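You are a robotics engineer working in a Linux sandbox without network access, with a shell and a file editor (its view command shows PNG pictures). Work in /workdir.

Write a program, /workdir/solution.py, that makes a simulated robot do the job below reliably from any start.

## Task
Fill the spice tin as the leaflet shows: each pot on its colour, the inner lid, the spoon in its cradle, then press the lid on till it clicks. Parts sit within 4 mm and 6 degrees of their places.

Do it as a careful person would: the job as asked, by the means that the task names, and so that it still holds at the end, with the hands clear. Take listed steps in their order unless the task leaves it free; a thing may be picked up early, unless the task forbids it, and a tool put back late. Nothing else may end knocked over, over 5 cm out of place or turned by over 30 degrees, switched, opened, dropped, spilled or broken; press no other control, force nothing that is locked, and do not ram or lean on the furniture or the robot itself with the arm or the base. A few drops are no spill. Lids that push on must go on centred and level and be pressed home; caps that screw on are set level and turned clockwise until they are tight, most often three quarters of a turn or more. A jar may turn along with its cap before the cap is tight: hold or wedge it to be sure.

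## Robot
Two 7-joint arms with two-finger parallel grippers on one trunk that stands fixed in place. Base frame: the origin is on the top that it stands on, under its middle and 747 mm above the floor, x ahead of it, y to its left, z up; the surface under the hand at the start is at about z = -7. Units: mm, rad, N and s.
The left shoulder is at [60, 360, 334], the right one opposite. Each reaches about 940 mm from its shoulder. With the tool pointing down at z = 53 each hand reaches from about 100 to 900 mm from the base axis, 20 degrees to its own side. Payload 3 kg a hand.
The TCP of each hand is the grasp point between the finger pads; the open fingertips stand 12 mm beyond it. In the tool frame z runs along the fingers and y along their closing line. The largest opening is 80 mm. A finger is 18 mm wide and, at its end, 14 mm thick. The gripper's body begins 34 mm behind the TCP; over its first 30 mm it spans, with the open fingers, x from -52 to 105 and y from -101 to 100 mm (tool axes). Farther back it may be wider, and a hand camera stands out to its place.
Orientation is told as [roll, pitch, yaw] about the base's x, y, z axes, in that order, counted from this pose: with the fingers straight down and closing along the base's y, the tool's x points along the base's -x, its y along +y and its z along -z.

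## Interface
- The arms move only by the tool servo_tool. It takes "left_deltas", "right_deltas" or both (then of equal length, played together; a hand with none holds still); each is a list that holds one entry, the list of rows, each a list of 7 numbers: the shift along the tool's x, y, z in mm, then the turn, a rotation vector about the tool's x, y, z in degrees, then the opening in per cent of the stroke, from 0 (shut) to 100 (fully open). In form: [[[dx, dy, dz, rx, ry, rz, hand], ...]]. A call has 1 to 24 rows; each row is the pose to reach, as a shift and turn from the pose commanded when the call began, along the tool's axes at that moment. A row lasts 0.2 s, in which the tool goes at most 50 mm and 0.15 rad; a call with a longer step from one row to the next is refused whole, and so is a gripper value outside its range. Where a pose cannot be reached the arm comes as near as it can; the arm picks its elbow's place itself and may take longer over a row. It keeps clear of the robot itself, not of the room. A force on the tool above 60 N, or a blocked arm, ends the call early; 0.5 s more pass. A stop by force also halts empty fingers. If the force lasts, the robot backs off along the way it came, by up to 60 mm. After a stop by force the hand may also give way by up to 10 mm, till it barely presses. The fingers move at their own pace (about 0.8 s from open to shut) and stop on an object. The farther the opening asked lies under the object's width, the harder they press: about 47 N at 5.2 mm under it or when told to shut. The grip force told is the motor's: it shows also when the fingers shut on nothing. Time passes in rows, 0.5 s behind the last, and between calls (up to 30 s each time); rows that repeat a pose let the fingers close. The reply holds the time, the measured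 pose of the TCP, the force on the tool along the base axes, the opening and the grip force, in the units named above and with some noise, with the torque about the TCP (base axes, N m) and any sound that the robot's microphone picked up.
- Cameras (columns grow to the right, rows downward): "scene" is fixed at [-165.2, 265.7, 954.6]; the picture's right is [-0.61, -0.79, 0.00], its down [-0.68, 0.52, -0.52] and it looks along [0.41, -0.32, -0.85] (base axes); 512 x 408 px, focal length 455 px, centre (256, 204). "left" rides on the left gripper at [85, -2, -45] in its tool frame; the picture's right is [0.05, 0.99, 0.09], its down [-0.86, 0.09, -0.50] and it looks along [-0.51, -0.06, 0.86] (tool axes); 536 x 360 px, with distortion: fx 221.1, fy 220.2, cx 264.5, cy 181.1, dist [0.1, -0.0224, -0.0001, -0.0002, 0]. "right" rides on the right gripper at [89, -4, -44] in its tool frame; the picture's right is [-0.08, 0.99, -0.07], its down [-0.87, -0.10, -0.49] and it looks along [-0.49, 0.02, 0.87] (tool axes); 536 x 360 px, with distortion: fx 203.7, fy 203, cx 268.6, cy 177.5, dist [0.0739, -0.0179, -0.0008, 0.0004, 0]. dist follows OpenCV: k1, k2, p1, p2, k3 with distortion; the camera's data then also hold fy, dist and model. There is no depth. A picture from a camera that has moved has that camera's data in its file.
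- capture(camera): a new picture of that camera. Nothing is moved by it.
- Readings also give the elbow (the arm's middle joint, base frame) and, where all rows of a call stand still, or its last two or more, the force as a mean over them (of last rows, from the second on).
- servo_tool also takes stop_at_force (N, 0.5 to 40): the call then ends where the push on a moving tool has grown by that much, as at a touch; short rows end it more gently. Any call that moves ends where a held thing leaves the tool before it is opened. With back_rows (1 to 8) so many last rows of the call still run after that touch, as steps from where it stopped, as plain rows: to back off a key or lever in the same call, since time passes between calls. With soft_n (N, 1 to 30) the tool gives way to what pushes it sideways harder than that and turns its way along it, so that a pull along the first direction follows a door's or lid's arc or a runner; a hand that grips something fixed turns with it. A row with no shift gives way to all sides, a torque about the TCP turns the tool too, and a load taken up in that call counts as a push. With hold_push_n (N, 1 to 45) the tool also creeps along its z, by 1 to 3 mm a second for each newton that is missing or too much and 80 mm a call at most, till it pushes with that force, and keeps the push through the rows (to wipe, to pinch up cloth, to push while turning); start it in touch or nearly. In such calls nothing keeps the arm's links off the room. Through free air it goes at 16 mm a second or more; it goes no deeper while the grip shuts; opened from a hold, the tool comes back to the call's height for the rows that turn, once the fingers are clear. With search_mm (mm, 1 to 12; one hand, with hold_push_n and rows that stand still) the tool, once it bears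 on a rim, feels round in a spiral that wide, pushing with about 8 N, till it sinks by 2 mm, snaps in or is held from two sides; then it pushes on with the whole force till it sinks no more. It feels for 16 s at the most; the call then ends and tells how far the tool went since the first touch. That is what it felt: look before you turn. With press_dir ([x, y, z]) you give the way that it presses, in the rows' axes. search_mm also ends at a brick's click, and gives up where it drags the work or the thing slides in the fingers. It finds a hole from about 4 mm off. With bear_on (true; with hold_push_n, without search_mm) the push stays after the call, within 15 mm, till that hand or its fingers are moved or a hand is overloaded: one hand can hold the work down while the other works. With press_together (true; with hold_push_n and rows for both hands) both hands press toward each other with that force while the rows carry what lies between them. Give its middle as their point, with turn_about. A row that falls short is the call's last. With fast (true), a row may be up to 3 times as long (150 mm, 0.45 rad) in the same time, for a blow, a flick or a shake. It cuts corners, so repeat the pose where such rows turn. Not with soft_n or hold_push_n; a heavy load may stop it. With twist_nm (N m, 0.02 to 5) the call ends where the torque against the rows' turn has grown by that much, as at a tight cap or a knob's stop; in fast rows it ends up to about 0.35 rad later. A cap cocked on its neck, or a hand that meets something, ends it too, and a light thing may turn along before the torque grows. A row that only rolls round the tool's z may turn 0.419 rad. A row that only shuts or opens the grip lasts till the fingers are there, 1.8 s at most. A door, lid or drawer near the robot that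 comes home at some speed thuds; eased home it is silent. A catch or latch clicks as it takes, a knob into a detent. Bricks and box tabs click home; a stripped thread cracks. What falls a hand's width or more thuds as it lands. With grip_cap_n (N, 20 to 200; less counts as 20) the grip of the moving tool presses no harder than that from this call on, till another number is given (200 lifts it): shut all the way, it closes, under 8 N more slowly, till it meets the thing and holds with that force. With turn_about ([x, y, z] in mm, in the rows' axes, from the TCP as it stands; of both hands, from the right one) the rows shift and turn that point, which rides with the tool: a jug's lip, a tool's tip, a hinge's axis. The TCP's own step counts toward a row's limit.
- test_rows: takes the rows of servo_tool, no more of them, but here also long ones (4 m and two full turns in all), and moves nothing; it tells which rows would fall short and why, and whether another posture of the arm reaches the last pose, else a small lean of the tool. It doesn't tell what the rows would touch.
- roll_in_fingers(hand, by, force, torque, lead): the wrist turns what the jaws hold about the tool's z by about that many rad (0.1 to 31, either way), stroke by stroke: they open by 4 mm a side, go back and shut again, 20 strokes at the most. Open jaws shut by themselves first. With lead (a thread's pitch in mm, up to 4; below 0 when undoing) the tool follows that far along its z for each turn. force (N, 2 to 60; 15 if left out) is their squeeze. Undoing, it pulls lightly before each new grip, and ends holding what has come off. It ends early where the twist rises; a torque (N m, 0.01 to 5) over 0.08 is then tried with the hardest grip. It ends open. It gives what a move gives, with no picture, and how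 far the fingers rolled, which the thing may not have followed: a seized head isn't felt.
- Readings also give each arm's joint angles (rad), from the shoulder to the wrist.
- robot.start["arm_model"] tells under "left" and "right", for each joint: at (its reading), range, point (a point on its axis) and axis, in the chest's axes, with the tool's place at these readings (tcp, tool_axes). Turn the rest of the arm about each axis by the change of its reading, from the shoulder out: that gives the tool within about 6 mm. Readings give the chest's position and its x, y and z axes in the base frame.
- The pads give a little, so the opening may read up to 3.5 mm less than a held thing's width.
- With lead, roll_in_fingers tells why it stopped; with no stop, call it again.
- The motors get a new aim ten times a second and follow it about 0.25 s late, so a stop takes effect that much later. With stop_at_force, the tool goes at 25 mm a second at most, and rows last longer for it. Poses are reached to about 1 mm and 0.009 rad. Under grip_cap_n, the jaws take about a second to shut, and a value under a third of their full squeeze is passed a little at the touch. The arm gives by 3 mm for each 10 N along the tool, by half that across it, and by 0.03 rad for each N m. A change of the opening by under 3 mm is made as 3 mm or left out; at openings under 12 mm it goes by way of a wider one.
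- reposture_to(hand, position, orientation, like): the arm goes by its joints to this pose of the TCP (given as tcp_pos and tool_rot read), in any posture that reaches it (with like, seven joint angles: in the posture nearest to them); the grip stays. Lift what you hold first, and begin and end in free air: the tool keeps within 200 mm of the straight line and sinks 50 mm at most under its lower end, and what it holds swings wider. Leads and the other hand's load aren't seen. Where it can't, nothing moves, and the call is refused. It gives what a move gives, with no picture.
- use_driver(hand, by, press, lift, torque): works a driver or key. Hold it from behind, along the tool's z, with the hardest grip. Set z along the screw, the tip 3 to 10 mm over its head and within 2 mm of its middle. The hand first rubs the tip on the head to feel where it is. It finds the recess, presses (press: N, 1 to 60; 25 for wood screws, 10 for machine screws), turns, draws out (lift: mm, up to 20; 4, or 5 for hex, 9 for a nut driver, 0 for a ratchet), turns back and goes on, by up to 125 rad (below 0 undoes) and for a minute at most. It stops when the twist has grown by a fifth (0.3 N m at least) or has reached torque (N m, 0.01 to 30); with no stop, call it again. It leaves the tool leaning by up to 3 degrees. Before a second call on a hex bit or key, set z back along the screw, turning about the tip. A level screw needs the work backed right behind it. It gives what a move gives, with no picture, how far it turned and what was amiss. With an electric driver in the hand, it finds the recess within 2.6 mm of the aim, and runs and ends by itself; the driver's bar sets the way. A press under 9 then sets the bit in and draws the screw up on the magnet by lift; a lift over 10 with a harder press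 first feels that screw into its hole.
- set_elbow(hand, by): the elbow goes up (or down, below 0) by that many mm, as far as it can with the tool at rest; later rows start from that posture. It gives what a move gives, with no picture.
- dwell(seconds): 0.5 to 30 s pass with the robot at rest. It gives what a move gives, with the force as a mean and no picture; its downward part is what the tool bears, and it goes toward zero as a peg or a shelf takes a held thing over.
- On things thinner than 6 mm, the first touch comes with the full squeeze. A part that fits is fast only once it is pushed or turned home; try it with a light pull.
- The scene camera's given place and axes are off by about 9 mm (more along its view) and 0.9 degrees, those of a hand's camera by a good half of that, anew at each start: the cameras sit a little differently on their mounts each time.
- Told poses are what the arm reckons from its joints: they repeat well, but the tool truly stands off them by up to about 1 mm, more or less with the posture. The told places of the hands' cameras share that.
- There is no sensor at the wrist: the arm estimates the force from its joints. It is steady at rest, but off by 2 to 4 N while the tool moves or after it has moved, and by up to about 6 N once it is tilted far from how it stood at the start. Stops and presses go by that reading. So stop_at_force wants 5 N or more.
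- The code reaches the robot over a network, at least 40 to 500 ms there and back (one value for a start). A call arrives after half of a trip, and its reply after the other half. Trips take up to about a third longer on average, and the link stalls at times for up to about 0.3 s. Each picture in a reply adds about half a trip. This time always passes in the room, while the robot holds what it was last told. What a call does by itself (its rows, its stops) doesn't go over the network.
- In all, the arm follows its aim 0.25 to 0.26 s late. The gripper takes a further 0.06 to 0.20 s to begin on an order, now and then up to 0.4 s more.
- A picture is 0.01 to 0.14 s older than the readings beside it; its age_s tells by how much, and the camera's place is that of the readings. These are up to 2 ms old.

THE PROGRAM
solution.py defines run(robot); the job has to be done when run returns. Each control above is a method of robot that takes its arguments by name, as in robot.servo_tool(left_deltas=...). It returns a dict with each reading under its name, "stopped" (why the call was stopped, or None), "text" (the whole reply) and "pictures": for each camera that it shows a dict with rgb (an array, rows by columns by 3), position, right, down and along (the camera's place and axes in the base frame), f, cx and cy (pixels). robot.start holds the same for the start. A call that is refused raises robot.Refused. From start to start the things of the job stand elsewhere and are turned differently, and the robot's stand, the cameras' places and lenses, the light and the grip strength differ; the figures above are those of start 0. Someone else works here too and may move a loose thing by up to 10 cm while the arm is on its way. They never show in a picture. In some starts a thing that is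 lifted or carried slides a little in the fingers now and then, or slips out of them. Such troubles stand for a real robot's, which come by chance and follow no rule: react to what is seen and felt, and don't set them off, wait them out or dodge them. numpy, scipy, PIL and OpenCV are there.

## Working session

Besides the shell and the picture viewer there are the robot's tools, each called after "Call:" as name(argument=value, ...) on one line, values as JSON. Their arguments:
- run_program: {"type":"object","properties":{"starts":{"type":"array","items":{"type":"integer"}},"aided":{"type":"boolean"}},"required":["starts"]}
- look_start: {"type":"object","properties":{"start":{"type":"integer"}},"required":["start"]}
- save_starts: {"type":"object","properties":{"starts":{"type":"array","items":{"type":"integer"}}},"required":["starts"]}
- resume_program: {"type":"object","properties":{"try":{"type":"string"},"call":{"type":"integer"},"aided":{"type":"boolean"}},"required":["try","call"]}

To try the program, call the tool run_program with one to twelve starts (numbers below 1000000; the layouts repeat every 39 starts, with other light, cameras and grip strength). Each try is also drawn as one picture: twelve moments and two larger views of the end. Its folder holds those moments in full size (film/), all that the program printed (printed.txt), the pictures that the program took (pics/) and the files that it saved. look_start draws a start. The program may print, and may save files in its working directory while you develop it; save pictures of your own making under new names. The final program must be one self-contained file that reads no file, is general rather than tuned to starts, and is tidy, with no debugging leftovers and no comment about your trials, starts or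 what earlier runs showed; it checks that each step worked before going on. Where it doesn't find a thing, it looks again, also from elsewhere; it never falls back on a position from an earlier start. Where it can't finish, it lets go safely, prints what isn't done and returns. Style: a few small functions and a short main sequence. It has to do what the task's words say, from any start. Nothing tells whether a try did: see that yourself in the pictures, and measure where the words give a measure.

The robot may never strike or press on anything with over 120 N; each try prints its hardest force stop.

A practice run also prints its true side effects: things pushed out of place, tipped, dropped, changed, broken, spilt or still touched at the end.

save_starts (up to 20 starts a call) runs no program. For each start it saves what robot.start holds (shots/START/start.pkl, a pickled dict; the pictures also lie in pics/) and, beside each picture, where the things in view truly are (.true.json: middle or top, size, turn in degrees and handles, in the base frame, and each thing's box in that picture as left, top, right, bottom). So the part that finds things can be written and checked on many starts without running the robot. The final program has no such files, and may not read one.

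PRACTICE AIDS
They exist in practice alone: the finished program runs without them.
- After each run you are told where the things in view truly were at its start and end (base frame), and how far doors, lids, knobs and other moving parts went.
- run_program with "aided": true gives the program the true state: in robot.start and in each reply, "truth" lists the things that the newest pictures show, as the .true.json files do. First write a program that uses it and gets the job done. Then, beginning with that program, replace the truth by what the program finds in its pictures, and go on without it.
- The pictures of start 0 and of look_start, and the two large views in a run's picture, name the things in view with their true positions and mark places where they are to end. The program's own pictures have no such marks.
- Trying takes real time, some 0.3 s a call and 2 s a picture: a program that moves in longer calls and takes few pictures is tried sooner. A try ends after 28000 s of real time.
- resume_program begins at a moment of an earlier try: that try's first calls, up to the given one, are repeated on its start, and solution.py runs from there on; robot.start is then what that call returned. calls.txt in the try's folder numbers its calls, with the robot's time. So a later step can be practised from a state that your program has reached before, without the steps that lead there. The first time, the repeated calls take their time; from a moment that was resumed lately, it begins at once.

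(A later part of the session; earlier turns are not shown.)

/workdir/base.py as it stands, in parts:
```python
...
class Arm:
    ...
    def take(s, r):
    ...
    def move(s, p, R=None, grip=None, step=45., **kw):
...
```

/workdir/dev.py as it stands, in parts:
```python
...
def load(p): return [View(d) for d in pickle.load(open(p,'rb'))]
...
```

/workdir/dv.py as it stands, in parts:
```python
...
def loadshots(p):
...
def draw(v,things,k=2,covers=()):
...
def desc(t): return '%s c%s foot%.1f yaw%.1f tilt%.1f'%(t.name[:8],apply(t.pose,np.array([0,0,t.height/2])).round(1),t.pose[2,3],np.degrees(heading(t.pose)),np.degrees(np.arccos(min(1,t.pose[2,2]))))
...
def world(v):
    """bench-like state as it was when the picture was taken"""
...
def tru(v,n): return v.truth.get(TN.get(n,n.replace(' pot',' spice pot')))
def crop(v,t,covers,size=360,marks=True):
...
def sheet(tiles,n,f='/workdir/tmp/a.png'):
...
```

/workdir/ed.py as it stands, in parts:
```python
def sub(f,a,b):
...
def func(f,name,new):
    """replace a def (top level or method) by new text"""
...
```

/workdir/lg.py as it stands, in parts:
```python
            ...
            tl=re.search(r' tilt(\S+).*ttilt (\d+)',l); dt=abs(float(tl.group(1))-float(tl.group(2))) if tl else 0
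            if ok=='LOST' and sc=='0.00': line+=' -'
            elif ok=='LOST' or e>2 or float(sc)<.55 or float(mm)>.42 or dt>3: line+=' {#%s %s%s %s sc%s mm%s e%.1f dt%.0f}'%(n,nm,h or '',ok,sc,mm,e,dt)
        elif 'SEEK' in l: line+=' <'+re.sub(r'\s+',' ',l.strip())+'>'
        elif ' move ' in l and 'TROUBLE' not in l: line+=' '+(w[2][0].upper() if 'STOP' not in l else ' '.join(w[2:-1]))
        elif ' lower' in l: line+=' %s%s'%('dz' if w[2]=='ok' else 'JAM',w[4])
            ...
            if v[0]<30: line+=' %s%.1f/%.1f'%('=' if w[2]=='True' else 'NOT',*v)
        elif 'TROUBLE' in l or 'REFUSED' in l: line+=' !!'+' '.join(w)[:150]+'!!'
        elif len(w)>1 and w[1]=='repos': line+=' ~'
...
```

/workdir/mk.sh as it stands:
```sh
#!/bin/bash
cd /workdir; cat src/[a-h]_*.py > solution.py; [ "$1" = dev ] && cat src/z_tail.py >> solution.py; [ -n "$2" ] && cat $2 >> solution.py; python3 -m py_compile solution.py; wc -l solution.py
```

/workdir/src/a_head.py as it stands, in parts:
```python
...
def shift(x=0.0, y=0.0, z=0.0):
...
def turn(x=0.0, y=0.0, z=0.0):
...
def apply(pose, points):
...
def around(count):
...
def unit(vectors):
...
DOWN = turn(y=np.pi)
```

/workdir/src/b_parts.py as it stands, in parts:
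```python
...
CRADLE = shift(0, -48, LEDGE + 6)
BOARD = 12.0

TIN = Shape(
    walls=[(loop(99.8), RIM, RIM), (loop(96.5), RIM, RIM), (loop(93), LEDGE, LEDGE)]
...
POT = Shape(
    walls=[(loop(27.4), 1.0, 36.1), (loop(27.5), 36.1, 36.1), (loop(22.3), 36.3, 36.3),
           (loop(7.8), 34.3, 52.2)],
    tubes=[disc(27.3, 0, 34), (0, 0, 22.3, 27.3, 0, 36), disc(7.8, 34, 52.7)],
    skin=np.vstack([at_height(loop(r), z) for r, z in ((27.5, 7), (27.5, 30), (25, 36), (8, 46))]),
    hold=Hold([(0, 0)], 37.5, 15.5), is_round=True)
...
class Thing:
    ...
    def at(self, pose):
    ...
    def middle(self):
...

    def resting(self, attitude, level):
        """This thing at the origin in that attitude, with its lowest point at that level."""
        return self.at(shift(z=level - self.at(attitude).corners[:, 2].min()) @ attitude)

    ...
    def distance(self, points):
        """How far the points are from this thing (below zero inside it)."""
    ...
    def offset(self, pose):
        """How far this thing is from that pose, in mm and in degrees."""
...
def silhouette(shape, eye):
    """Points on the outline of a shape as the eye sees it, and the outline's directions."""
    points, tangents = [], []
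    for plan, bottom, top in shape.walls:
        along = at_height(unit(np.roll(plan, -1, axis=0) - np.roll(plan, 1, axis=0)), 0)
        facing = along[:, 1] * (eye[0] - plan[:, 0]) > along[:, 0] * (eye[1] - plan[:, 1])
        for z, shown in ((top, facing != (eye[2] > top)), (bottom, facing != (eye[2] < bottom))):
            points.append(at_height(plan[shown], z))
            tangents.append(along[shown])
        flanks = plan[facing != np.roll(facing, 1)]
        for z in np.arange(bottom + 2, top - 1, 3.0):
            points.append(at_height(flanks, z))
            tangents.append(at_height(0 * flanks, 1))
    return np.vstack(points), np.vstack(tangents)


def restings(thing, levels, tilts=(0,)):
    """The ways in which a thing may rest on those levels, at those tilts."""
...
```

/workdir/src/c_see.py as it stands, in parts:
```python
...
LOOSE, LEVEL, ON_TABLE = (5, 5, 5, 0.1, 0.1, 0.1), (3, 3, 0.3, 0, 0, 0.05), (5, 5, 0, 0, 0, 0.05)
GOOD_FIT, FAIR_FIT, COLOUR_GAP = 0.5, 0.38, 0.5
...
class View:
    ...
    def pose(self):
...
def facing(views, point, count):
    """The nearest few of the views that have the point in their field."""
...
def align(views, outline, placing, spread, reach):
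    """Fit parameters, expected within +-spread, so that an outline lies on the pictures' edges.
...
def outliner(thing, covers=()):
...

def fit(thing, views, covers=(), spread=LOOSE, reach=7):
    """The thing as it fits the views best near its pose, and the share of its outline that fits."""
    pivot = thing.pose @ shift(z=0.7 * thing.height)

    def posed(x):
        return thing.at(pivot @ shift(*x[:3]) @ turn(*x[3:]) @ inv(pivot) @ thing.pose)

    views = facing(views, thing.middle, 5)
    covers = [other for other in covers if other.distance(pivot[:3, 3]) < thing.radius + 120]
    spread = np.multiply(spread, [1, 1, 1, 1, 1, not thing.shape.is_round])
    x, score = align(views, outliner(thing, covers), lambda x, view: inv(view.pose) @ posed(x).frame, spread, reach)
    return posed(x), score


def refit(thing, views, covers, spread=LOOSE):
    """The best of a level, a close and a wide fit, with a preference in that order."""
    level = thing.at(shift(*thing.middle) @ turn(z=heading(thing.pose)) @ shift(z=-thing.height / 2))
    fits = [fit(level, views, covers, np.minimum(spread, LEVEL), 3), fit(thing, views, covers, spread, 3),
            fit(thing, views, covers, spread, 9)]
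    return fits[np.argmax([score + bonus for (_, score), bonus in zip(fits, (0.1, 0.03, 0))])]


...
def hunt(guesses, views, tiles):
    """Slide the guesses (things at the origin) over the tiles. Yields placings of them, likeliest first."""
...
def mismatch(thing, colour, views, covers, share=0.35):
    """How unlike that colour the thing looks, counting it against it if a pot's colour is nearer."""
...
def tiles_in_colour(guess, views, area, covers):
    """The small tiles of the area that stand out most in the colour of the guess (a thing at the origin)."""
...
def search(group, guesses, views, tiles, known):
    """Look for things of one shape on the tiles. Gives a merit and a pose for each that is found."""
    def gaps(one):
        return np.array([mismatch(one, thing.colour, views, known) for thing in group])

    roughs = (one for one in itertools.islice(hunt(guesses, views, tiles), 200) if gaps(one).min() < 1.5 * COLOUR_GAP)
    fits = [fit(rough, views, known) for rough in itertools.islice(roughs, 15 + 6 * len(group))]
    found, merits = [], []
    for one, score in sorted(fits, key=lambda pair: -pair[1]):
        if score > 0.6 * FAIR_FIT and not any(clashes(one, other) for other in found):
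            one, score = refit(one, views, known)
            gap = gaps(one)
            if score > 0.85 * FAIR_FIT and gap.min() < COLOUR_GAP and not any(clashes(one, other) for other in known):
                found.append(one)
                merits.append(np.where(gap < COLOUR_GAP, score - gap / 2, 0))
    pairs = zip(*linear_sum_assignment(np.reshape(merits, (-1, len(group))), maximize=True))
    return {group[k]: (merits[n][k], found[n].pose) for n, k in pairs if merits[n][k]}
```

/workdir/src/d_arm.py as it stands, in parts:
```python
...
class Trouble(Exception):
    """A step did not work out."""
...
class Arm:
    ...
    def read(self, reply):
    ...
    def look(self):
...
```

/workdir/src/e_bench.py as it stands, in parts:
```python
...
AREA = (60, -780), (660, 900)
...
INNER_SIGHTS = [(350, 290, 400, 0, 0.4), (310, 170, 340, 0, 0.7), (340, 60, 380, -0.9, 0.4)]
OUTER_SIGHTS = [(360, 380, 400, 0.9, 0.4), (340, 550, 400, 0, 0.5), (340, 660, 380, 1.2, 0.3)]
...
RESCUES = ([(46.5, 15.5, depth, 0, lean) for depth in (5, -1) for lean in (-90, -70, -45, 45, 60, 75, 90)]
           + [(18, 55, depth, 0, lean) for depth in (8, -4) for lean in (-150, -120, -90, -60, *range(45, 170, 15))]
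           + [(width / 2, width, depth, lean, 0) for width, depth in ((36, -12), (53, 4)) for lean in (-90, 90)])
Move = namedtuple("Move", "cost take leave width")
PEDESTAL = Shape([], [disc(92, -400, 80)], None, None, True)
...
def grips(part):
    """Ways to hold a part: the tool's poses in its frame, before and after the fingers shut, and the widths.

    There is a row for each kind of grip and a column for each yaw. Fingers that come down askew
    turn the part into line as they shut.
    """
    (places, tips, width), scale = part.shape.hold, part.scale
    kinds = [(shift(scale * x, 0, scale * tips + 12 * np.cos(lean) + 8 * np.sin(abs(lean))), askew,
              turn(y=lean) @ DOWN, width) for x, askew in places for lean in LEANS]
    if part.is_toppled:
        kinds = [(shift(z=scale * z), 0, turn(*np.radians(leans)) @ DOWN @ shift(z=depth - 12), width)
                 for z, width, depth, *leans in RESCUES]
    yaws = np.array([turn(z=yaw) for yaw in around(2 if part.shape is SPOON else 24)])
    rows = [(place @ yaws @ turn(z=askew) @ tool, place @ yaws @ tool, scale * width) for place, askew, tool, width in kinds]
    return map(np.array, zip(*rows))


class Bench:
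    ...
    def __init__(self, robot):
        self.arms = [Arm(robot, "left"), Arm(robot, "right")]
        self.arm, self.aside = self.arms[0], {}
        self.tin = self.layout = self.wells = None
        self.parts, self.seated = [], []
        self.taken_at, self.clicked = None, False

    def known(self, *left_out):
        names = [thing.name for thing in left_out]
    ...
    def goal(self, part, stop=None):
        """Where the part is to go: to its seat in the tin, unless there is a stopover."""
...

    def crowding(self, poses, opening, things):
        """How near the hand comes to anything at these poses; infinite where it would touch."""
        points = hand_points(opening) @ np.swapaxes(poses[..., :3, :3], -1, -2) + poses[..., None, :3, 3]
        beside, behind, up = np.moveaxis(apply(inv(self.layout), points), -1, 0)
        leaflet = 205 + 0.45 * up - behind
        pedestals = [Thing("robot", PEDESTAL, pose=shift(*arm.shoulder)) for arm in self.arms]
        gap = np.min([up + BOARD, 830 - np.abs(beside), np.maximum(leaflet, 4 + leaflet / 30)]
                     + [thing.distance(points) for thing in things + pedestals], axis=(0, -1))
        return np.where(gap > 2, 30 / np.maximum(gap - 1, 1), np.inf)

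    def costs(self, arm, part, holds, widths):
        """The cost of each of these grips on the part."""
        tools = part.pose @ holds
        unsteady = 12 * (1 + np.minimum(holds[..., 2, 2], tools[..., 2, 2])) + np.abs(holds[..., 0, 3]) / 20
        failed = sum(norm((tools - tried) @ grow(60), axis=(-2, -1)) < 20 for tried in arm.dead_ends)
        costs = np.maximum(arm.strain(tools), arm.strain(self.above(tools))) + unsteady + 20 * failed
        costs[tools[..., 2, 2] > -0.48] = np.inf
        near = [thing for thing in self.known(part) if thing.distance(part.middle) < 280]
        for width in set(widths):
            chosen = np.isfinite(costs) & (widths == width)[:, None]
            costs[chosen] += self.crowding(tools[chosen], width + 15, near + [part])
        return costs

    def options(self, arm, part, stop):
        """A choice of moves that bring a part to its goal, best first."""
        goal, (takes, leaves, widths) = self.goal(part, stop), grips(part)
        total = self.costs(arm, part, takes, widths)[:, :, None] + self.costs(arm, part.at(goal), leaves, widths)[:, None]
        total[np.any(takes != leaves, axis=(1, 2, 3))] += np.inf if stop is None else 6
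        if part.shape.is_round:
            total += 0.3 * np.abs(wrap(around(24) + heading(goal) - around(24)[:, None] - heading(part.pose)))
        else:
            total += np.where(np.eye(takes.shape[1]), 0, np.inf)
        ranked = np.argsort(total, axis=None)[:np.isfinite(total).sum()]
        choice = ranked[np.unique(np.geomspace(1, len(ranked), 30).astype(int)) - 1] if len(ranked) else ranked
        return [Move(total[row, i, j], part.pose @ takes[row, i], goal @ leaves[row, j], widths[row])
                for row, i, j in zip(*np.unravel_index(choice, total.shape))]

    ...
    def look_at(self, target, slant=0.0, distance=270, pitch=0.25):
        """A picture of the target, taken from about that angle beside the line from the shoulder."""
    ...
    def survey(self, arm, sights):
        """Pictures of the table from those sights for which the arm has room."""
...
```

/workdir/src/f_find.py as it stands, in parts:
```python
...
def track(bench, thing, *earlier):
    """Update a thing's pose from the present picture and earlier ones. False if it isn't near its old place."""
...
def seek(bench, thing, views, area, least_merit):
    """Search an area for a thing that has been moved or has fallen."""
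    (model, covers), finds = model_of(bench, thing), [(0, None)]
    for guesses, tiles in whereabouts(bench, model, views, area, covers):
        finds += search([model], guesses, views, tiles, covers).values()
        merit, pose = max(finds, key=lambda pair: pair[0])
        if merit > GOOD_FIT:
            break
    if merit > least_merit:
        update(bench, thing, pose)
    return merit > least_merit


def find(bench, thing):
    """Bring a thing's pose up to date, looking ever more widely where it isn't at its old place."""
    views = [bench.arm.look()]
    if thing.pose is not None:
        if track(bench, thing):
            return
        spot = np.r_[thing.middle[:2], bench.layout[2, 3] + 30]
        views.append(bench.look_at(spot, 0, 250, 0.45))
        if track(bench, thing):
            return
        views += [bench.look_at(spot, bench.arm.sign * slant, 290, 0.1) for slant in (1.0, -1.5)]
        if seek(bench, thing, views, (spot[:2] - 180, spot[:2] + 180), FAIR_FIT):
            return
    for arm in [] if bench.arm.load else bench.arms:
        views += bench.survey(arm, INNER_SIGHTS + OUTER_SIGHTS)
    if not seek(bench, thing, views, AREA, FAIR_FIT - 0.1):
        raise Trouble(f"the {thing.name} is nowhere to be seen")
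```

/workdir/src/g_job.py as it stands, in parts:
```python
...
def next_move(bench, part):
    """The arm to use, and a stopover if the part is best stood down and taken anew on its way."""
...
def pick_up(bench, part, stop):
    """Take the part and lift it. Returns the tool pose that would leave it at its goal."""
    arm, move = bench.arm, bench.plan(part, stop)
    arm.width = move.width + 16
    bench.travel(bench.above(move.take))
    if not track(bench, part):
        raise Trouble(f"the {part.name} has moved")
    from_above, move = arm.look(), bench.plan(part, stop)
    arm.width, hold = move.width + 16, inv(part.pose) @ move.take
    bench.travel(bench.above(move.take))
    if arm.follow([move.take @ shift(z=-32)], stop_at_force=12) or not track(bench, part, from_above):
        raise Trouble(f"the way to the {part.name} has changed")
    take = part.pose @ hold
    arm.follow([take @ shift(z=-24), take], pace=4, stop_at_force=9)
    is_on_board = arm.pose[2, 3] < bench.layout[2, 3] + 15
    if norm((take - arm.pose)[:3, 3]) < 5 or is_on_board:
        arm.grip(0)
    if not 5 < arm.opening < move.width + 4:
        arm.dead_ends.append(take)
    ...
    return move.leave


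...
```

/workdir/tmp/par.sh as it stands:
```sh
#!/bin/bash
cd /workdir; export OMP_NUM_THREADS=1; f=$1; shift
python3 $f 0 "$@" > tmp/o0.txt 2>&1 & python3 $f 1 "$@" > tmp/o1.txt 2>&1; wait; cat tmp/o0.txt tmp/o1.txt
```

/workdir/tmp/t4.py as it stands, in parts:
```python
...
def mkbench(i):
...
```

```bash
cd /workdir && python3 - <<'E'
s=open('lg.py').read()
s=s.replace("elif 'SEEK' in l: line+=' <'+re.sub(r'\\s+',' ',l.strip())+'>'","elif 'SEEK' in l: line+=' <SEEK %s %s %s e%.0f tilt%s>'%(w[2],w[3][0],w[4],e,'/'.join(re.findall(r'tilt ?(\\d+)',l)))")
s=s.replace("elif ' move ' in l and 'TROUBLE' not in l:","elif len(w)>1 and w[1]=='move':")
s=s.replace("line+=' !!'+' '.join(w)[:150]+'!!'","line+=' !!'+' '.join(w[:1]+w[2:]).replace('the ','')[:110]+'!!'")
open('lg.py','w').write(s)
E
./lg.py 018 | cut -c1-1100; grep -h "SEEK\|found tin" runs/018*/log.txt | cut -c1-150
```

```text
== 018_start11
 ~ ~ ~ s0.993/sc0.82 ~ ~ ~ s0.993/sc0.85 [lid c[ 227. -563.7 26.2] yaw-0.0 tilt5.4 ERR [-2. 0.3 -2.8] ttilt 5 (39.5s)]
91 purple: L !!148.8 TEST DROP 80!! {#20 purple LOST sc0.32 mm-1.00 e83.9 dt90} {#21 purple LOST sc0.30 mm-1.00 e83.9 dt90} <SEEK #23 F purple e84 tilt0/90> ~ ~ <SEEK #34 T purple e14 tilt88/90> - !!279.4 purple pot is out of reach!! {#37 purple ok sc0.48 mm0.18 e13.1 dt1} !!284.3 purple pot is out of reach!! {#39 purple ok sc0.60 mm0.27 e13.3 dt8} !!289.3 purple pot is out of reach!! {#41 purple ok sc0.63 mm0.21 e10.6 dt17} right STOPOVER [445.2 143.1 37.4] {#42 purple LOST sc0.45 mm-1.00 e10.6 dt17} !!300.1 purple pot has moved!! {#44 purple ok sc0.41 mm0.54 e12.0 dt0} !!303.3 purple pot is out of reach!! {#46 purple ok sc0.40 mm0.61 e12.7 dt2} !!308.1 purple pot is out of reach!! {#48 purple ok sc0.43 mm0.45 e13.4 dt3} !!312.8 purple pot is out of reach!!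 {#50 purple ok sc0.42 mm0.39 e14.4 dt4} !!317.6 purple pot is out of reach!! {#52 purple LOST sc0.41 mm-1.00 e14.4 dt4} {#53 purple ok sc0.42 mm0.24 e12.8 dt0} !!327.6 purple pot is out of reach!! !!327.6 purple pot is not in place (purple pot is out of reach)!! END 334.0 cpu 120.
== 018_start31
 ~ ~ ~ s0.967/sc0.85 ~ ~ ~ s0.965/sc0.87 [orange pot c[138.1 529.3 24.7] yaw0.0 tilt13.4 ERR [ 1.1 0.3 -5.3] ttilt 17]
91 purple: L !!149.5 TEST DROP 71!! {#19 purple LOST sc0.23 mm-1.00 e82.6 dt139} {#20 purple LOST sc0.19 mm-1.00 e82.6 dt139} <SEEK #22 T purple e1 tilt135/139> !!170.0 purple pot is out of reach!! {#24 purple ok sc0.62 mm0.12 e4.1 dt3} !!184.4 purple pot is out of reach!! {#26 purple ok sc0.63 mm0.14 e4.9 dt4} !!189.3 purple pot is out of reach!! {#28 purple ok sc0.70 mm0.17 e4.4 dt6} !!194.3 purple pot is out of reach!! {#30 purple ok sc0.72 mm0.17 e5.0 dt6} !!199.2 purple pot is out of reach!! {#32 purple ok sc0.69 mm0.16 e5.4 dt7} !!204.3 purple pot is out of reach!! {#34 purple ok sc0.70 mm0.17 e6.3 dt6} !!209.3 purple pot is out of reach!! {#36 purple ok sc0.66 mm0.17 e4.5 dt6} !!214.2 purple pot is out of reach!! {#38 purple ok sc0.71 mm0.20 e3.0 dt5} !!219.0 purple pot is out of reach!! !!219.0 purple pot is not in place (purple pot is out of reach)!! END 223.8 cpu 60.6
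         found tin c[316.1 -90.9  45.8] yaw-92.8 tilt0.0 ERR [ 0.1  0.1 -0.2] dyaw 0.2 ttilt 0
 168.1   SEEK #23 False purple pot c[250.4 -45.9 124.9] yaw-92.8 tilt0.3 ERR [-22.6  16.1  83.9] ttilt 90 (26.0s)
 244.1   SEEK #34 True purple pot c[259.5 -54.2  40.1] yaw1.8 tilt88.0 ERR [-13.5   7.8  -0.9] ttilt 90 (37.9s)
         found tin c[305.7 259.9  45.9] yaw-86.5 tilt0.0 ERR [-0.3 -0.1 -0.1] dyaw -0.5 ttilt 0
 170.0   SEEK #22 True purple pot c[359.3 236.1  38.5] yaw-2.9 tilt135.5 ERR [-0.7 -0.9 -0.5] ttilt 139 (9.7s)
```

```bash
cd /workdir && cat > tmp/t19.py <<'E'
import sys; sys.path.insert(0,'/workdir/tmp')
from t14 import *
def truefit(b,name,t,views):
    th=b.T[name]; cov=b.known(th)
    return max([fit(th.at(shift(*t['centre'])@turn(z=w)@turn(x=np.radians(t['tilt']))@shift(z=-th.height/2)),views,cov,(1,1,1,.1,.1,0),3) for w in around(24)],key=lambda p:p[1])
if __name__=='__main__':
  tiles=[]
  for d,n in (('018_start11',20),('018_start31',19)):
    arms,V,T=loadshots(f'runs/{d}/shots.pkl'); name='purple pot'; views=V[n:n+4]; t=tru(V[n+1],name); b=world(V[n]); th=b.T[name]; cov=b.known(th)
    f,sc=truefit(b,name,t,views); print(round(sc,2),round(mismatch(f,th.colour,views,cov),2),desc(f)); pickle.dump((inv(b.tin.pose)@f.pose),open(f'tmp/{d}.pose','wb'))
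    tiles+=[crop(v,f,cov,200) for v in views]
    spot=th.middle[:2]; tl=tiles_in_colour(th.at(shift(z=b.layout[2,3]+8)),views,(spot-180,spot+180),cov); print((tl.centres-f.middle[:2]).round()[:8].tolist())
    R=list(itertools.islice(hunt(restings(th,b.layout[2,3]+np.array((-12,3,40)),(1.57,)),views,tl),400))
    print([(k,*map(round,r.offset(f.pose))) for k,r in enumerate(R) if r.offset(f.pose)[0]<45])
  sheet(tiles,4)
E
python3 tmp/t19.py
```

```text
0.5 0.21 purple p c[272.2 -62.6  40.5] foot40.2 yaw56.6 tilt89.5
[[-7.0, 2.0], [23.0, -28.0], [-7.0, -28.0], [53.0, -28.0], [23.0, 2.0], [23.0, -58.0], [-7.0, -58.0], [-37.0, -28.0]]
[(4, 1, 3), (8, 8, 27), (13, 5, 12), (22, 16, 12), (23, 16, 3), (25, 2, 42), (26, 24, 18), (38, 41, 18), (46, 44, 87), (73, 40, 147), (78, 40, 162)]
0.63 0.11 purple p c[359.5 236.3  38. ] foot56.5 yaw-67.3 tilt136.6
[[2.0, 4.0], [32.0, 4.0], [2.0, -26.0], [-148.0, -26.0], [-58.0, 34.0], [-28.0, 4.0], [-88.0, -26.0], [2.0, 34.0]]
[(8, 14, 47), (9, 3, 47), (10, 27, 133), (11, 2, 48), (12, 11, 133), (14, 14, 107), (34, 43, 107), (39, 33, 97), (43, 24, 87), (47, 41, 128), (49, 32, 103), (52, 35, 113), (53, 30, 113), (58, 33, 93), (64, 35, 103), (65, 44, 63)]
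```

View /workdir/tmp/a.png

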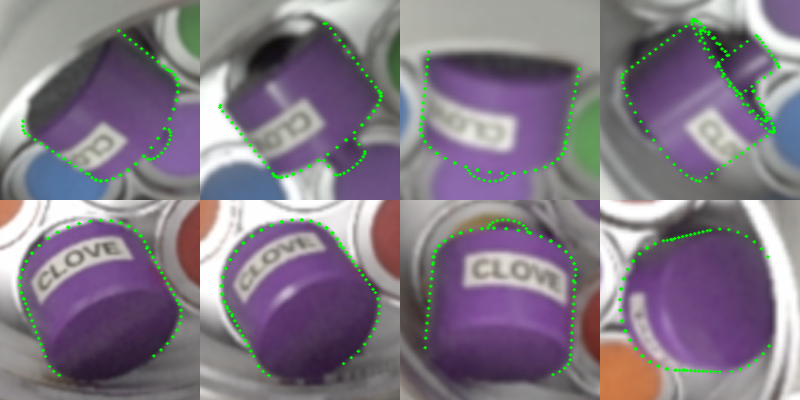

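```bash
cd /workdir && python3 - <<'E'
from ed import *
sub('b_parts','(bottom, facing != (eye[2] < bottom))','(bottom, facing | (eye[2] < bottom))')
sub('b_parts','BOARD = 12.0\n','BOARD = 12.0\nON_SIDE, ON_KNOB = 1.57, 2.43  # the tilts at which a toppled pot rests\n')
sub('b_parts','''    def resting(self''','''    def settled(self):
        """This thing, turned about its middle to the nearest tilt at which it can rest on a flat top."""
        tilt = np.arccos(np.clip(self.pose[2, 2], -1, 1))
        change = min(np.array([0, ON_SIDE, ON_KNOB] if self.shape is POT else [0]) - tilt, key=abs)
        axis = unit(np.cross((0, 0, 1), self.pose[:3, 2]))
        return self.at(shift(*self.middle) @ turn(*change * axis) @ shift(*-self.middle) @ self.pose)

    def resting(self''')
func('c_see','fit','''
def fit(thing, views, covers=(), spread=LOOSE, reach=7):
    """The thing as it fits the views best near its pose, and the share of its outline that fits."""
    pivot = apply(thing.pose, np.array([0, 0, 0.7 * thing.height]))

    def posed(x):
        return thing.at(shift(*pivot + x[:3]) @ turn(*x[3:]) @ shift(*-pivot) @ thing.pose)

    covers = [other for other in covers if other.distance(pivot) < thing.radius + 120]
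    x, score = align(facing(views, thing.middle, 5), outliner(thing, covers),
                     lambda x, view: inv(view.pose) @ posed(x).frame, np.array(spread), reach)
    return posed(x), score
''')
func('c_see','refit','''
def refit(thing, views, covers, spread=LOOSE):
    """The best of a level, a close and a wide fit, with a preference in that order."""
    fits = [fit(thing.settled(), views, covers, np.minimum(spread, LEVEL), 3), fit(thing, views, covers, spread, 3),
            fit(thing, views, covers, spread, 9)]
    return fits[np.argmax([score + bonus for (_, score), bonus in zip(fits, (0.1, 0.03, 0))])]
''')
sub('c_see','''merits.append(np.where(gap < COLOUR_GAP, score - gap / 2, 0))''','''overlap = sum(np.mean(other.distance(one.corners) < -1.5) for other in known)
                merits.append(np.where(gap < COLOUR_GAP, score - gap / 2 - overlap, 0))''')
sub('c_see','for n, k in pairs if merits[n][k]}','for n, k in pairs if merits[n][k] > 0}')
sub('e_bench','''           + [(18, 55, depth, 0, lean) for depth in (8, -4) for lean in (-150, -120, -90, -60, *range(45, 170, 15))]
''','''           + [(z, 55, depth, 0, lean) for z, depth in ((18, 8), (9, 0), (18, -4), (27, -4))
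              for lean in (-150, -120, -90, -60, *range(45, 170, 15))]
''')
sub('e_bench','"cost take leave width"','"cost take leave opening"')
sub('e_bench','and the widths.','and the openings.')
sub('e_bench','turn(y=lean) @ DOWN, width) for x','turn(y=lean) @ DOWN, scale * width + 15) for x')
sub('e_bench','shift(z=depth - 12), width)','shift(z=depth - 12), scale * width + 9)')
sub('e_bench','place @ yaws @ tool, scale * width) for place, askew, tool, width in kinds]','place @ yaws @ tool, opening) for place, askew, tool, opening in kinds]')
sub('e_bench','def costs(self, arm, part, holds, widths):','def costs(self, arm, part, pose, holds, openings):')
sub('e_bench','''on the part."""
        tools = part.pose @ holds''','''on the part at that pose."""
        tools, there = pose @ holds, part.at(pose)''')
sub('e_bench','''thing.distance(part.middle) < 280]
        for width in set(widths):
            chosen = np.isfinite(costs) & (widths == width)[:, None]
            costs[chosen] += self.crowding(tools[chosen], width + 15, near + [part])
''','''thing.distance(there.middle) < 280]
        for opening in set(openings):
            chosen = np.isfinite(costs) & (openings == opening)[:, None]
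            costs[chosen] += self.crowding(tools[chosen], opening, near + [there], -1 if part.is_toppled else 2)
''')
sub('e_bench','def crowding(self, poses, opening, things):','def crowding(self, poses, opening, things, least_gap=2):')
sub('e_bench','np.where(gap > 2, 30 / np.maximum(gap - 1, 1), np.inf)','np.where(gap > least_gap, 30 / (np.abs(gap - least_gap) + 1), np.inf)')
sub('e_bench','''(takes, leaves, widths) = self.goal(part, stop), grips(part)
        total = self.costs(arm, part, takes, widths)[:, :, None] + self.costs(arm, part.at(goal), leaves, widths)[:, None]
''','''(takes, leaves, openings) = self.goal(part, stop), grips(part)
        total = (self.costs(arm, part, part.pose, takes, openings)[:, :, None]
                 + self.costs(arm, part, goal, leaves, openings)[:, None])
''')
sub('e_bench','widths[row])','openings[row])')
sub('g_job','arm.width = move.width + 16','arm.width = move.opening')
sub('g_job','arm.width, hold = move.width + 16,','arm.width, hold = move.opening,')
sub('g_job','arm.opening < move.width + 4','arm.opening < move.opening - 4')
sub('e_bench','''        self.taken_at, self.clicked = None, False
''','''        self.taken_at, self.clicked = None, False
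        self.slants = itertools.cycle((1.0, -1.5, -2.4, 1.6, -0.8))
''')
func('f_find','find','''
def find(bench, thing):
    """Bring a thing's pose up to date, looking ever more widely where it isn't at its old place."""
    views = [bench.arm.look()]
    if thing.pose is not None:
        if not thing.is_toppled and track(bench, thing):
            return
        spot = np.r_[thing.middle[:2], bench.layout[2, 3] + 30]
        views.append(bench.look_at(spot, 0, 250, 0.45))
        if not thing.is_toppled and track(bench, thing):
            return
        views += [bench.look_at(spot, bench.arm.sign * next(bench.slants), 290, 0.1) for _ in range(2)]
        if seek(bench, thing, views, (spot[:2] - 180, spot[:2] + 180), FAIR_FIT - 0.05):
            return
    for arm in [] if bench.arm.load else bench.arms:
        views += bench.survey(arm, INNER_SIGHTS + OUTER_SIGHTS)
    if not seek(bench, thing, views, AREA, FAIR_FIT - 0.12):
        raise Trouble(f"the {thing.name} is nowhere to be seen")
''')
E
cat > tmp/t20.py <<'E'
import sys; sys.path.insert(0,'/workdir/tmp')
from t4 import *
def md(b,p,a,st):
    m=b.options(a,p,st)[0]; return '%s%d/%d,%d w%d t%d'%(a.side[0].upper(),m.cost,np.degrees(np.arccos(-m.take[2,2]))+.5,np.degrees(np.arccos(-m.leave[2,2]))+.5,m.opening,np.degrees(np.arccos(st[2,2])))
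i=[11,31][int(sys.argv[1])]
b=mkbench(i); p=b.parts[0]
for f in ('018_start11','018_start31'):
  rel=pickle.load(open(f'tmp/{f}.pose','rb')); out=[]; t0=time.time()
  for yaw,spin in ((0,0),(1,0),(2,0),(3,0),(4,0),(0,1.5),(3,1.5),(2,2.3)):
    p.pose=b.tin.pose@turn(z=yaw*np.pi/3)@rel; c=apply(p.pose,np.array([0,0,18])); p.pose=shift(*c)@turn(z=spin)@shift(*-c)@p.pose
    try: a,st=next_move(b,p); out.append(md(b,p,a,st))
    except Trouble as e: out.append('NONE')
  print(i,f[-2:],' | '.join(out),round(time.time()-t0))
E
tmp/par.sh tmp/t20.py; tmp/par.sh tmp/t15.py
```

```text
11 11 L13/0,53 w63 t37 | L12/0,53 w63 t37 | L12/0,53 w63 t37 | L12/0,53 w63 t37 | L14/0,53 w63 t37 | L19/15,53 w63 t37 | L19/33,23 w63 t37 | L28/30,23 w63 t37 10
11 31 L20/49,0 w63 t90 | L20/49,0 w63 t90 | L21/49,0 w63 t90 | L21/49,0 w63 t90 | L24/49,0 w63 t90 | L23/17,30 w63 t90 | L21/17,30 w63 t90 | L39/47,53 w44 t37 18
31 11 L18/30,23 w61 t37 | L21/30,23 w61 t37 | L16/0,53 w61 t37 | L13/0,53 w61 t37 | L16/0,53 w61 t37 | L25/33,38 w23 t37 | L29/33,23 w61 t37 | L21/21,38 w61 t37 12
31 31 L18/8,45 w61 t90 | L19/19,30 w61 t90 | L21/49,0 w61 t90 | L21/49,0 w61 t90 | L25/49,0 w61 t90 | L25/31,30 w61 t90 | L25/23,45 w61 t90 | L28/43,45 w61 t90 14
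start52 purple 20 True [ 0.5 -0.   0.1] tilt 89/90 ['-', '0.46/89', '-', '0.35/89'] 24
start52 black  62 True [-149.1  -80.6   16.6] tilt 56/90 ['-', '0.41/89', '0.25/134', '0.41/56'] 24
_start9 yellow 34 True [-0.4 -0.1 -0.2] tilt 89/90 ['-', '0.49/89', '-', '0.48/89'] 24
_start9 black  62 True [ 0.1 15.4 -0.8] tilt 89/90 ['-', '0.40/89', '0.15/155', '0.10/106'] 26
start10 orange 42 True [-0.4  0.4  0.2] tilt 139/139 ['-', '0.34/89', '0.71/139'] 10
start52 orange 41 True [-12.9  -8.2  -0.4] tilt 89/90 ['-', '0.58/89'] 8
start52 blue p 55 True [ 0.2 -0.6  0.2] tilt 139/139 ['-', '0.21/89', '0.55/139'] 7
_start9 orange 41 True [-0.7 -0.4 -1. ] tilt 89/90 ['-', '0.49/89', '0.01/158', '-'] 30
_start9 blue p 55 True [ 0.5 -0.3 -0.7] tilt 89/90 ['-', '0.46/89', '-', '0.35/89'] 23
```

```bash
cd /workdir && sed -i 's/        if merit > GOOD_FIT:/        if merit > least_merit + 0.12:/' src/f_find.py && ./mk.sh dev tmp/x3.py
```

```text
1262 solution.py
```

Call:
run_program(starts=[11,31], aided=true)

```text
start 11: the program ran to its end; ended at 819 s after 440 calls; force stops 0; side effects: none; picture: runs/019_start11/film.png
truly, at the start (base frame, mm): yellow spice pot middle [486.0, 67.0, 36.0], turned 33.0 degrees; red spice pot middle [501.0, -73.0, 36.0], turned 39.0 degrees; green spice pot middle [334.0, 300.0, 24.0], turned 64.0 degrees; black spice pot middle [279.0, 161.0, 36.0], turned 60.0 degrees; blue spice pot middle [331.0, 203.0, 36.0], turned 148.0 degrees; orange spice pot middle [277.0, 59.0, 36.0], turned -116.0 degrees; purple spice pot middle [446.0, 271.0, 24.0], turned -90.0 degrees; flat inner lid middle [415.0, -306.0, 19.0], turned 6.0 degrees; brass spice spoon middle [224.0, -286.0, 20.0], turned -93.0 degrees; spice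 tin lid middle [229.0, -564.0, 29.0], turned 159.0 degrees; leaflet middle [628.0, -167.0, 131.0], turned -93.0 degrees; white prep board middle [342.0, -168.0, 7.0], turned -93.0 degrees; steel spice tin middle [316.0, -91.0, 46.0], turned -93.0 degrees
truly, at the end (base frame, mm): yellow spice pot middle [426.0, 141.0, 34.0], turned -37.0 degrees; red spice pot middle [374.0, -78.0, 40.0], turned -108.0 degrees; green spice pot middle [334.0, 300.0, 24.0], turned 64.0 degrees; black spice pot middle [279.0, 161.0, 36.0], turned 60.0 degrees; blue spice pot middle [331.0, 203.0, 36.0], turned 148.0 degrees; orange spice pot middle [277.0, 58.0, 36.0], turned -116.0 degrees; purple spice pot middle [317.0, -106.0, 40.0], turned -77.0 degrees; flat inner lid middle [415.0, -306.0, 19.0], turned 6.0 degrees; brass spice spoon middle [224.0, -286.0, 20.0], turned -93.0 degrees; spice tin lid middle [229.0, -564.0, 29.0], turned 159.0 degrees; green t-shirt middle [375.0, -836.0, 1.0], its own corners (two of the hem, then the upper outer ends) [[214.0, -1033.0, 0.0], [515.0, -1048.0, 1.0], [609.0, -746.0, 1.0], [150.0, -724.0, 1.0]], the middle of its top edge [383.0, -656.0, 0.0], 100% lying open; steel spice tin middle [317.0, -106.0, 46.0], turned -94.0 degrees
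Stopped: the yellow pot is not in place (the fingers missed the yellow pot). Not put in: yellow pot, orange pot, green pot, blue pot, black pot, inner lid, spoon, lid.

start 31: the program ran to its end; ended at 784 s after 398 calls; force stops 0; side effects: none; picture: runs/019_start31/film.png
truly, at the start (base frame, mm): yellow spice pot middle [443.0, 630.0, 31.0], turned 36.0 degrees; red spice pot middle [254.0, 515.0, 36.0], turned -168.0 degrees; green spice pot middle [397.0, 490.0, 36.0], turned 95.0 degrees; black spice pot middle [330.0, 643.0, 24.0], turned -165.0 degrees; blue spice pot middle [464.0, 263.0, 36.0], turned -37.0 degrees; purple spice pot middle [309.0, 398.0, 36.0], turned -160.0 degrees; flat inner lid middle [392.0, 72.0, 19.0], turned -177.0 degrees; brass spice spoon middle [239.0, 56.0, 21.0], turned -86.0 degrees; spice tin lid middle [170.0, -114.0, 29.0], turned -175.0 degrees; leaflet middle [622.0, 203.0, 131.0], turned -86.0 degrees; white prep board middle [338.0, 186.0, 8.0], turned -86.0 degrees; steel spice tin middle [306.0, 260.0, 46.0], turned -86.0 degrees
truly, at the end (base frame, mm): yellow spice pot middle [366.0, 233.0, 39.0], turned 112.0 degrees; red spice pot middle [365.0, 290.0, 40.0], turned -165.0 degrees; green spice pot middle [397.0, 490.0, 36.0], turned 95.0 degrees; black spice pot middle [330.0, 643.0, 24.0], turned -165.0 degrees; blue spice pot middle [464.0, 263.0, 36.0], turned -37.0 degrees; purple spice pot middle [314.0, 255.0, 40.0], turned -47.0 degrees; flat inner lid middle [392.0, 72.0, 19.0], turned -177.0 degrees; brass spice spoon middle [239.0, 56.0, 21.0], turned -86.0 degrees; spice tin lid middle [170.0, -114.0, 29.0], turned -175.0 degrees; steel spice tin middle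 [314.0, 256.0, 46.0], turned -87.0 degrees; white prep board middle [338.0, 186.0, 8.0], turned -86.0 degrees; green t-shirt middle [444.0, -474.0, 1.0], its own corners (two of the hem, then the upper outer ends) [[306.0, -688.0, 0.0], [607.0, -669.0, 1.0], [668.0, -359.0, 2.0], [208.0, -387.0, 2.0]], the middle of its top edge [433.0, -294.0, 0.0], 100% lying open; leaflet middle [622.0, 203.0, 131.0], turned -86.0 degrees
Stopped: the yellow pot is not in place (the way to the yellow pot has changed). Not put in: yellow pot, orange pot, green pot, blue pot, black pot, inner lid, spoon, lid.
```

```bash
cd /workdir; python3 - <<'E'
s=open('lg.py').read()
s=s.replace("if ok=='LOST' and sc=='0.00': line+=' -'","if ok=='LOST' and (sc=='0.00' or e>15): line+=' -'")
open('lg.py','w').write(s)
E
./lg.py 019 | cut -c1-900
```

```text
== 019_start11
 ~ ~ ~ s0.993/sc0.82 ~ ~ ~ s0.993/sc0.86 [lid c[ 227.3 -563.7 26.4] yaw13.7 tilt5.4 ERR [-1.7 0.3 -2.6] ttilt 5 (40.8s)]
90 purple: L !!147.2 TEST DROP 71!! - - <SEEK #23 T purple e1 tilt90/90> left STOPOVER [438. 143.5 25.9] dz-1.3 - - - <SEEK #31 T purple e1 tilt0/0> L dz0.4 =0.6/0.0
284 red: L dz0.2 =1.0/0.0
320 yellow: L !!346.8 TEST DROP 84!! - - <SEEK #48 T yellow e1 tilt90/90> left STOPOVER [422.6 153.4 25.9] !!388.3 fingers missed yellow pot!! <SEEK #55 T yellow e1 tilt90/90> right STOPOVER [422.6 153.4 25.9] ~ ~ {#56 yellow ok sc0.53 mm0.32 e0.9 dt0} !!434.9 fingers missed yellow pot!! <SEEK #62 T yellow e181 tilt96/90> left STOPOVER [421.7 135.2 25.9] ~ ~ - !!469.6 yellow pot has moved!! <SEEK #68 F yellow e181 tilt96/90> ~ ~ <SEEK #79 T yellow e15 tilt90/90> - right STOPOVER [432.3 134.6 25.9] {#81 yellow ok sc0.61 mm0.27 e14.1 dt0} {#82 yellow ok sc0.55 mm0.35 e14.2 dt0} !!603.5 fingers missed yellow pot!! <SEEK #87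 T yellow e181 tilt49/90> - - <SEEK #90 T tin e0 tilt0/0> L ~ ~ t2 - !!681.5 yellow pot has moved!! - - <SEEK #96 T yellow e16 tilt90/90> left STOPOVER [421.7 135.2 25.9] {#97 yellow ok sc0.61 mm0.23 e16.0 dt3} {#98 yellow ok sc0.65 mm0.41 e15.5 dt2} {#99 yellow held ok s
== 019_start31
 ~ ~ ~ s0.967/sc0.85 ~ ~ ~ s0.966/sc0.86 [orange pot MISSING TRUE [137.0, 529.0, 30.0] tilt 17]
90 purple: L !!148.5 TEST DROP 84!! - - <SEEK #22 T purple e1 tilt105/109> right STOPOVER [351. -66.8 26.1] ~ ~ {#23 purple ok sc0.55 mm0.14 e0.6 dt3} {#25 purple held ok sc0.50 mm-1.00 e2.0 dt5} dz0.5 - - - <SEEK #30 T purple e1 tilt0/0> L ~ ~ dz0.9 =0.6/0.0
301 red: L dz0.9 =0.6/0.0
336 yellow: L !!364.7 TEST DROP 81!! - - <SEEK #47 T yellow e1 tilt139/139> NOT6.0/139.2 left STOPOVER [362.3 -57.2 37.4] !!409.5 way to yellow pot has changed!! <SEEK #53 T yellow e0 tilt139/139> NOT5.9/139.2 left STOPOVER [362.3 -57.2 37.4] {#54 yellow ok sc0.66 mm0.23 e2.9 dt7} {#55 yellow ok sc0.49 mm0.09 e2.3 dt0} !!455.7 fingers missed yellow pot!! <SEEK #60 T yellow e1 tilt139/139> NOT5.9/139.2 left STOPOVER [362.3 -57.2 37.4] !!503.3 way to yellow pot has changed!! <SEEK #66 T yellow e1 tilt139/139> NOT5.9/139.2 left STOPOVER [362.3 -57.2 37.4] {#67 yellow ok sc0.62 mm0.18 e2.7 dt14} !!551.6 fingers missed yellow pot!! <SEEK #73 T yellow e1 tilt139/139> NOT5.8/139.2 left STOPOVER [362.3 -57.2 37.4] {#74 yellow ok sc0.61 mm0.21 e2.0 dt5} !!607.1 way to yellow pot has changed!! <SEEK #79 T yellow e1 tilt139/139> NOT5.7/139.2 left STOPOVER [362.3 -57.2 37.4] !!647.6 fingers missed y
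```

```bash
cd /workdir && ./lg.py 019_start11 | tail -1 | cut -c880-1500; awk '$1>372 && $1<392 || $1>425 && $1<437' runs/019_start11/log.txt | grep -v "seated" | sed 's/q \[[^]]*\]//' | cut -c1-170; echo; awk '$1>398 && $1<410|| $1>445 && $1<456' runs/019_start31/log.txt | grep -v "seated" | sed 's/q \[[^]]*\]//' | cut -c1-170
cat > tmp/t21.py <<'E'
import sys; sys.path.insert(0,'/workdir/tmp')
from t19 import *
tiles=[]
for d,ns in (('019_start11',(49,50,81,98)),('019_start31',(48,54,55,60))):
    arms,V,T=loadshots(f'runs/{d}/shots.pkl'); name='yellow pot'
    for n in ns:
        b=world(V[n+1]); th=b.T[name]; im=draw(V[n],[th],1,b.known(th)); tiles.append(im[:300,118:418])
sheet(tiles,4)
E
python3 tmp/t21.py
```

```text
{#99 yellow held ok sc0.49 mm-1.00 e11.1 dt102} dz-0.2 {#101 yellow ok sc0.50 mm0.06 e9.3 dt105} L {#102 yellow ok sc0.50 mm0.09 e9.7 dt99} {#103 yellow ok sc0.53 mm0.09 e10.3 dt98} !!772.4 fingers missed yellow pot!! {#105 yellow ok sc0.51 mm0.08 e10.8 dt98} L {#106 yellow ok sc0.48 mm0.07 e10.7 dt100} {#107 yellow ok sc0.53 mm0.07 e11.2 dt98} !!792.4 fingers missed yellow pot!! {#109 yellow ok sc0.48 mm0.08 e10.6 dt99} L {#110 yellow ok sc0.52 mm0.06 e10.9 dt98} {#111 yellow ok sc0.50 mm0.10 e11.4 dt98} !!812.0 fingers missed yellow pot!! !!812.0 yellow pot is not in place (fingers missed yellow pot)!! END 818.7
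 379.4      servo l [319.1 -24.8 149.1] rot [ 10.  30. -89.] F [1.8 0.9 0.8] w 64.0  
 379.4   track #49 ok sc0.64 mm0.23 yellow pot c[320.5 -36.6  39.9] yaw5.4 tilt90.0 ERR [-0.5 -0.6 -1.1] ttilt 90 (0.1s)
 382.5      servo l [319.9 -25.  150.4] rot [ 11.  30. -88.] F [ 1.1  0.8 -0.7] w 64.0  
 386.3      servo l [314.4 -40.8  77.8] rot [ 11.  29. -89.] F [ 3.4  0.6 -0.3] w 64.0  
 386.3   track #50 ok sc0.69 mm0.22 yellow pot c[320.6 -36.9  40. ] yaw5.3 tilt90.0 ERR [-0.4 -0.9 -1. ] ttilt 90 (0.1s)
 388.3      servo l [314.4 -39.7  74.2] rot [ 10.  30. -89.] F [ 3.1  0.8 -1.2] w 64.0  stopped in row 3 (left hand): TOUCH
 388.3 TROUBLE the fingers missed the yellow pot
 389.5      servo l [310.1 -51.8  95.8] rot [ 10.  30. -89.] F [ 2.1  2.1 -2.6] w 64.0  
 391.3      servo l [309.9 -51.5 150.7] rot [ 10.  30. -89.] F [ 2.7 -0.9 -4.1] w 64.0  
 428.3      servo r [320.2 -36.7 150.4] rot [ 1.  0. 87.] F [ 0.5 -0.9 -0.3] w 64.0  
 431.5      servo r [320.9 -36.2  87.8] rot [ 1.  0. 87.] F [ 2.  -0.7  0. ] w 64.0  
 431.5   track #57 ok sc0.59 mm0.38 yellow pot c[320.3 -35.8  40.4] yaw-5.1 tilt90.0 ERR [-0.7  0.2 -0.6] ttilt 90 (0.1s)
 434.9      servo r [321.9 -35.4  61.4] rot [ 0.  0. 86.] F [-1.2 -1.3  0.8] w 64.0  stopped in row 9 (right hand): TOUCH
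 434.9 TROUBLE the fingers missed the yellow pot
 436.1      servo r [321.3 -36.2  86.4] rot [ 1. -0. 86.] F [ 0.1 -1.5 -0.9] w 64.0  

 402.6      servo l [368.6 242.  148.2] rot [-5. -4.  6.] F [1.5 0.6 0.6] w 62.1  
 402.6   track #48 ok sc0.62 mm0.06 yellow pot c[359.7 238.7  37.8] yaw-26.9 tilt139.2 ERR [ 0.7 -0.3 -1.2] ttilt 139 (0.1s)
 406.4      servo l [370.8 237.3 147. ] rot [14. -6. 26.] F [ 0.7  1.5 -0.9] w 62.1  
 409.5      servo l [370.9 229.2 103.4] rot [14. -6. 26.] F [ 0.3 -1.4  1.5] w 61.9  stopped in row 2 (left hand): TOUCH
 409.5 TROUBLE the way to the yellow pot has changed
 450.5      servo l [367.8 241.9 147.3] rot [-1.  4.  6.] F [2.2 0.1 0.3] w 62.1  
 453.5      servo l [369.8 242.3  94.4] rot [-1.  4.  5.] F [ 0.5  1.  -0.5] w 62.1  
 453.5   track #55 ok sc0.49 mm0.09 yellow pot c[360.  238.6  36.7] yaw11.2 tilt139.2 ERR [ 1.  -0.4 -2.3] ttilt 139 (0.1s)
 455.7      servo l [372.  241.5  93.9] rot [-1.  7.  7.] F [-0.6  0.5  2.6] w 61.9  stopped in row 3 (left hand): TOUCH
 455.7 TROUBLE the fingers missed the yellow pot
```

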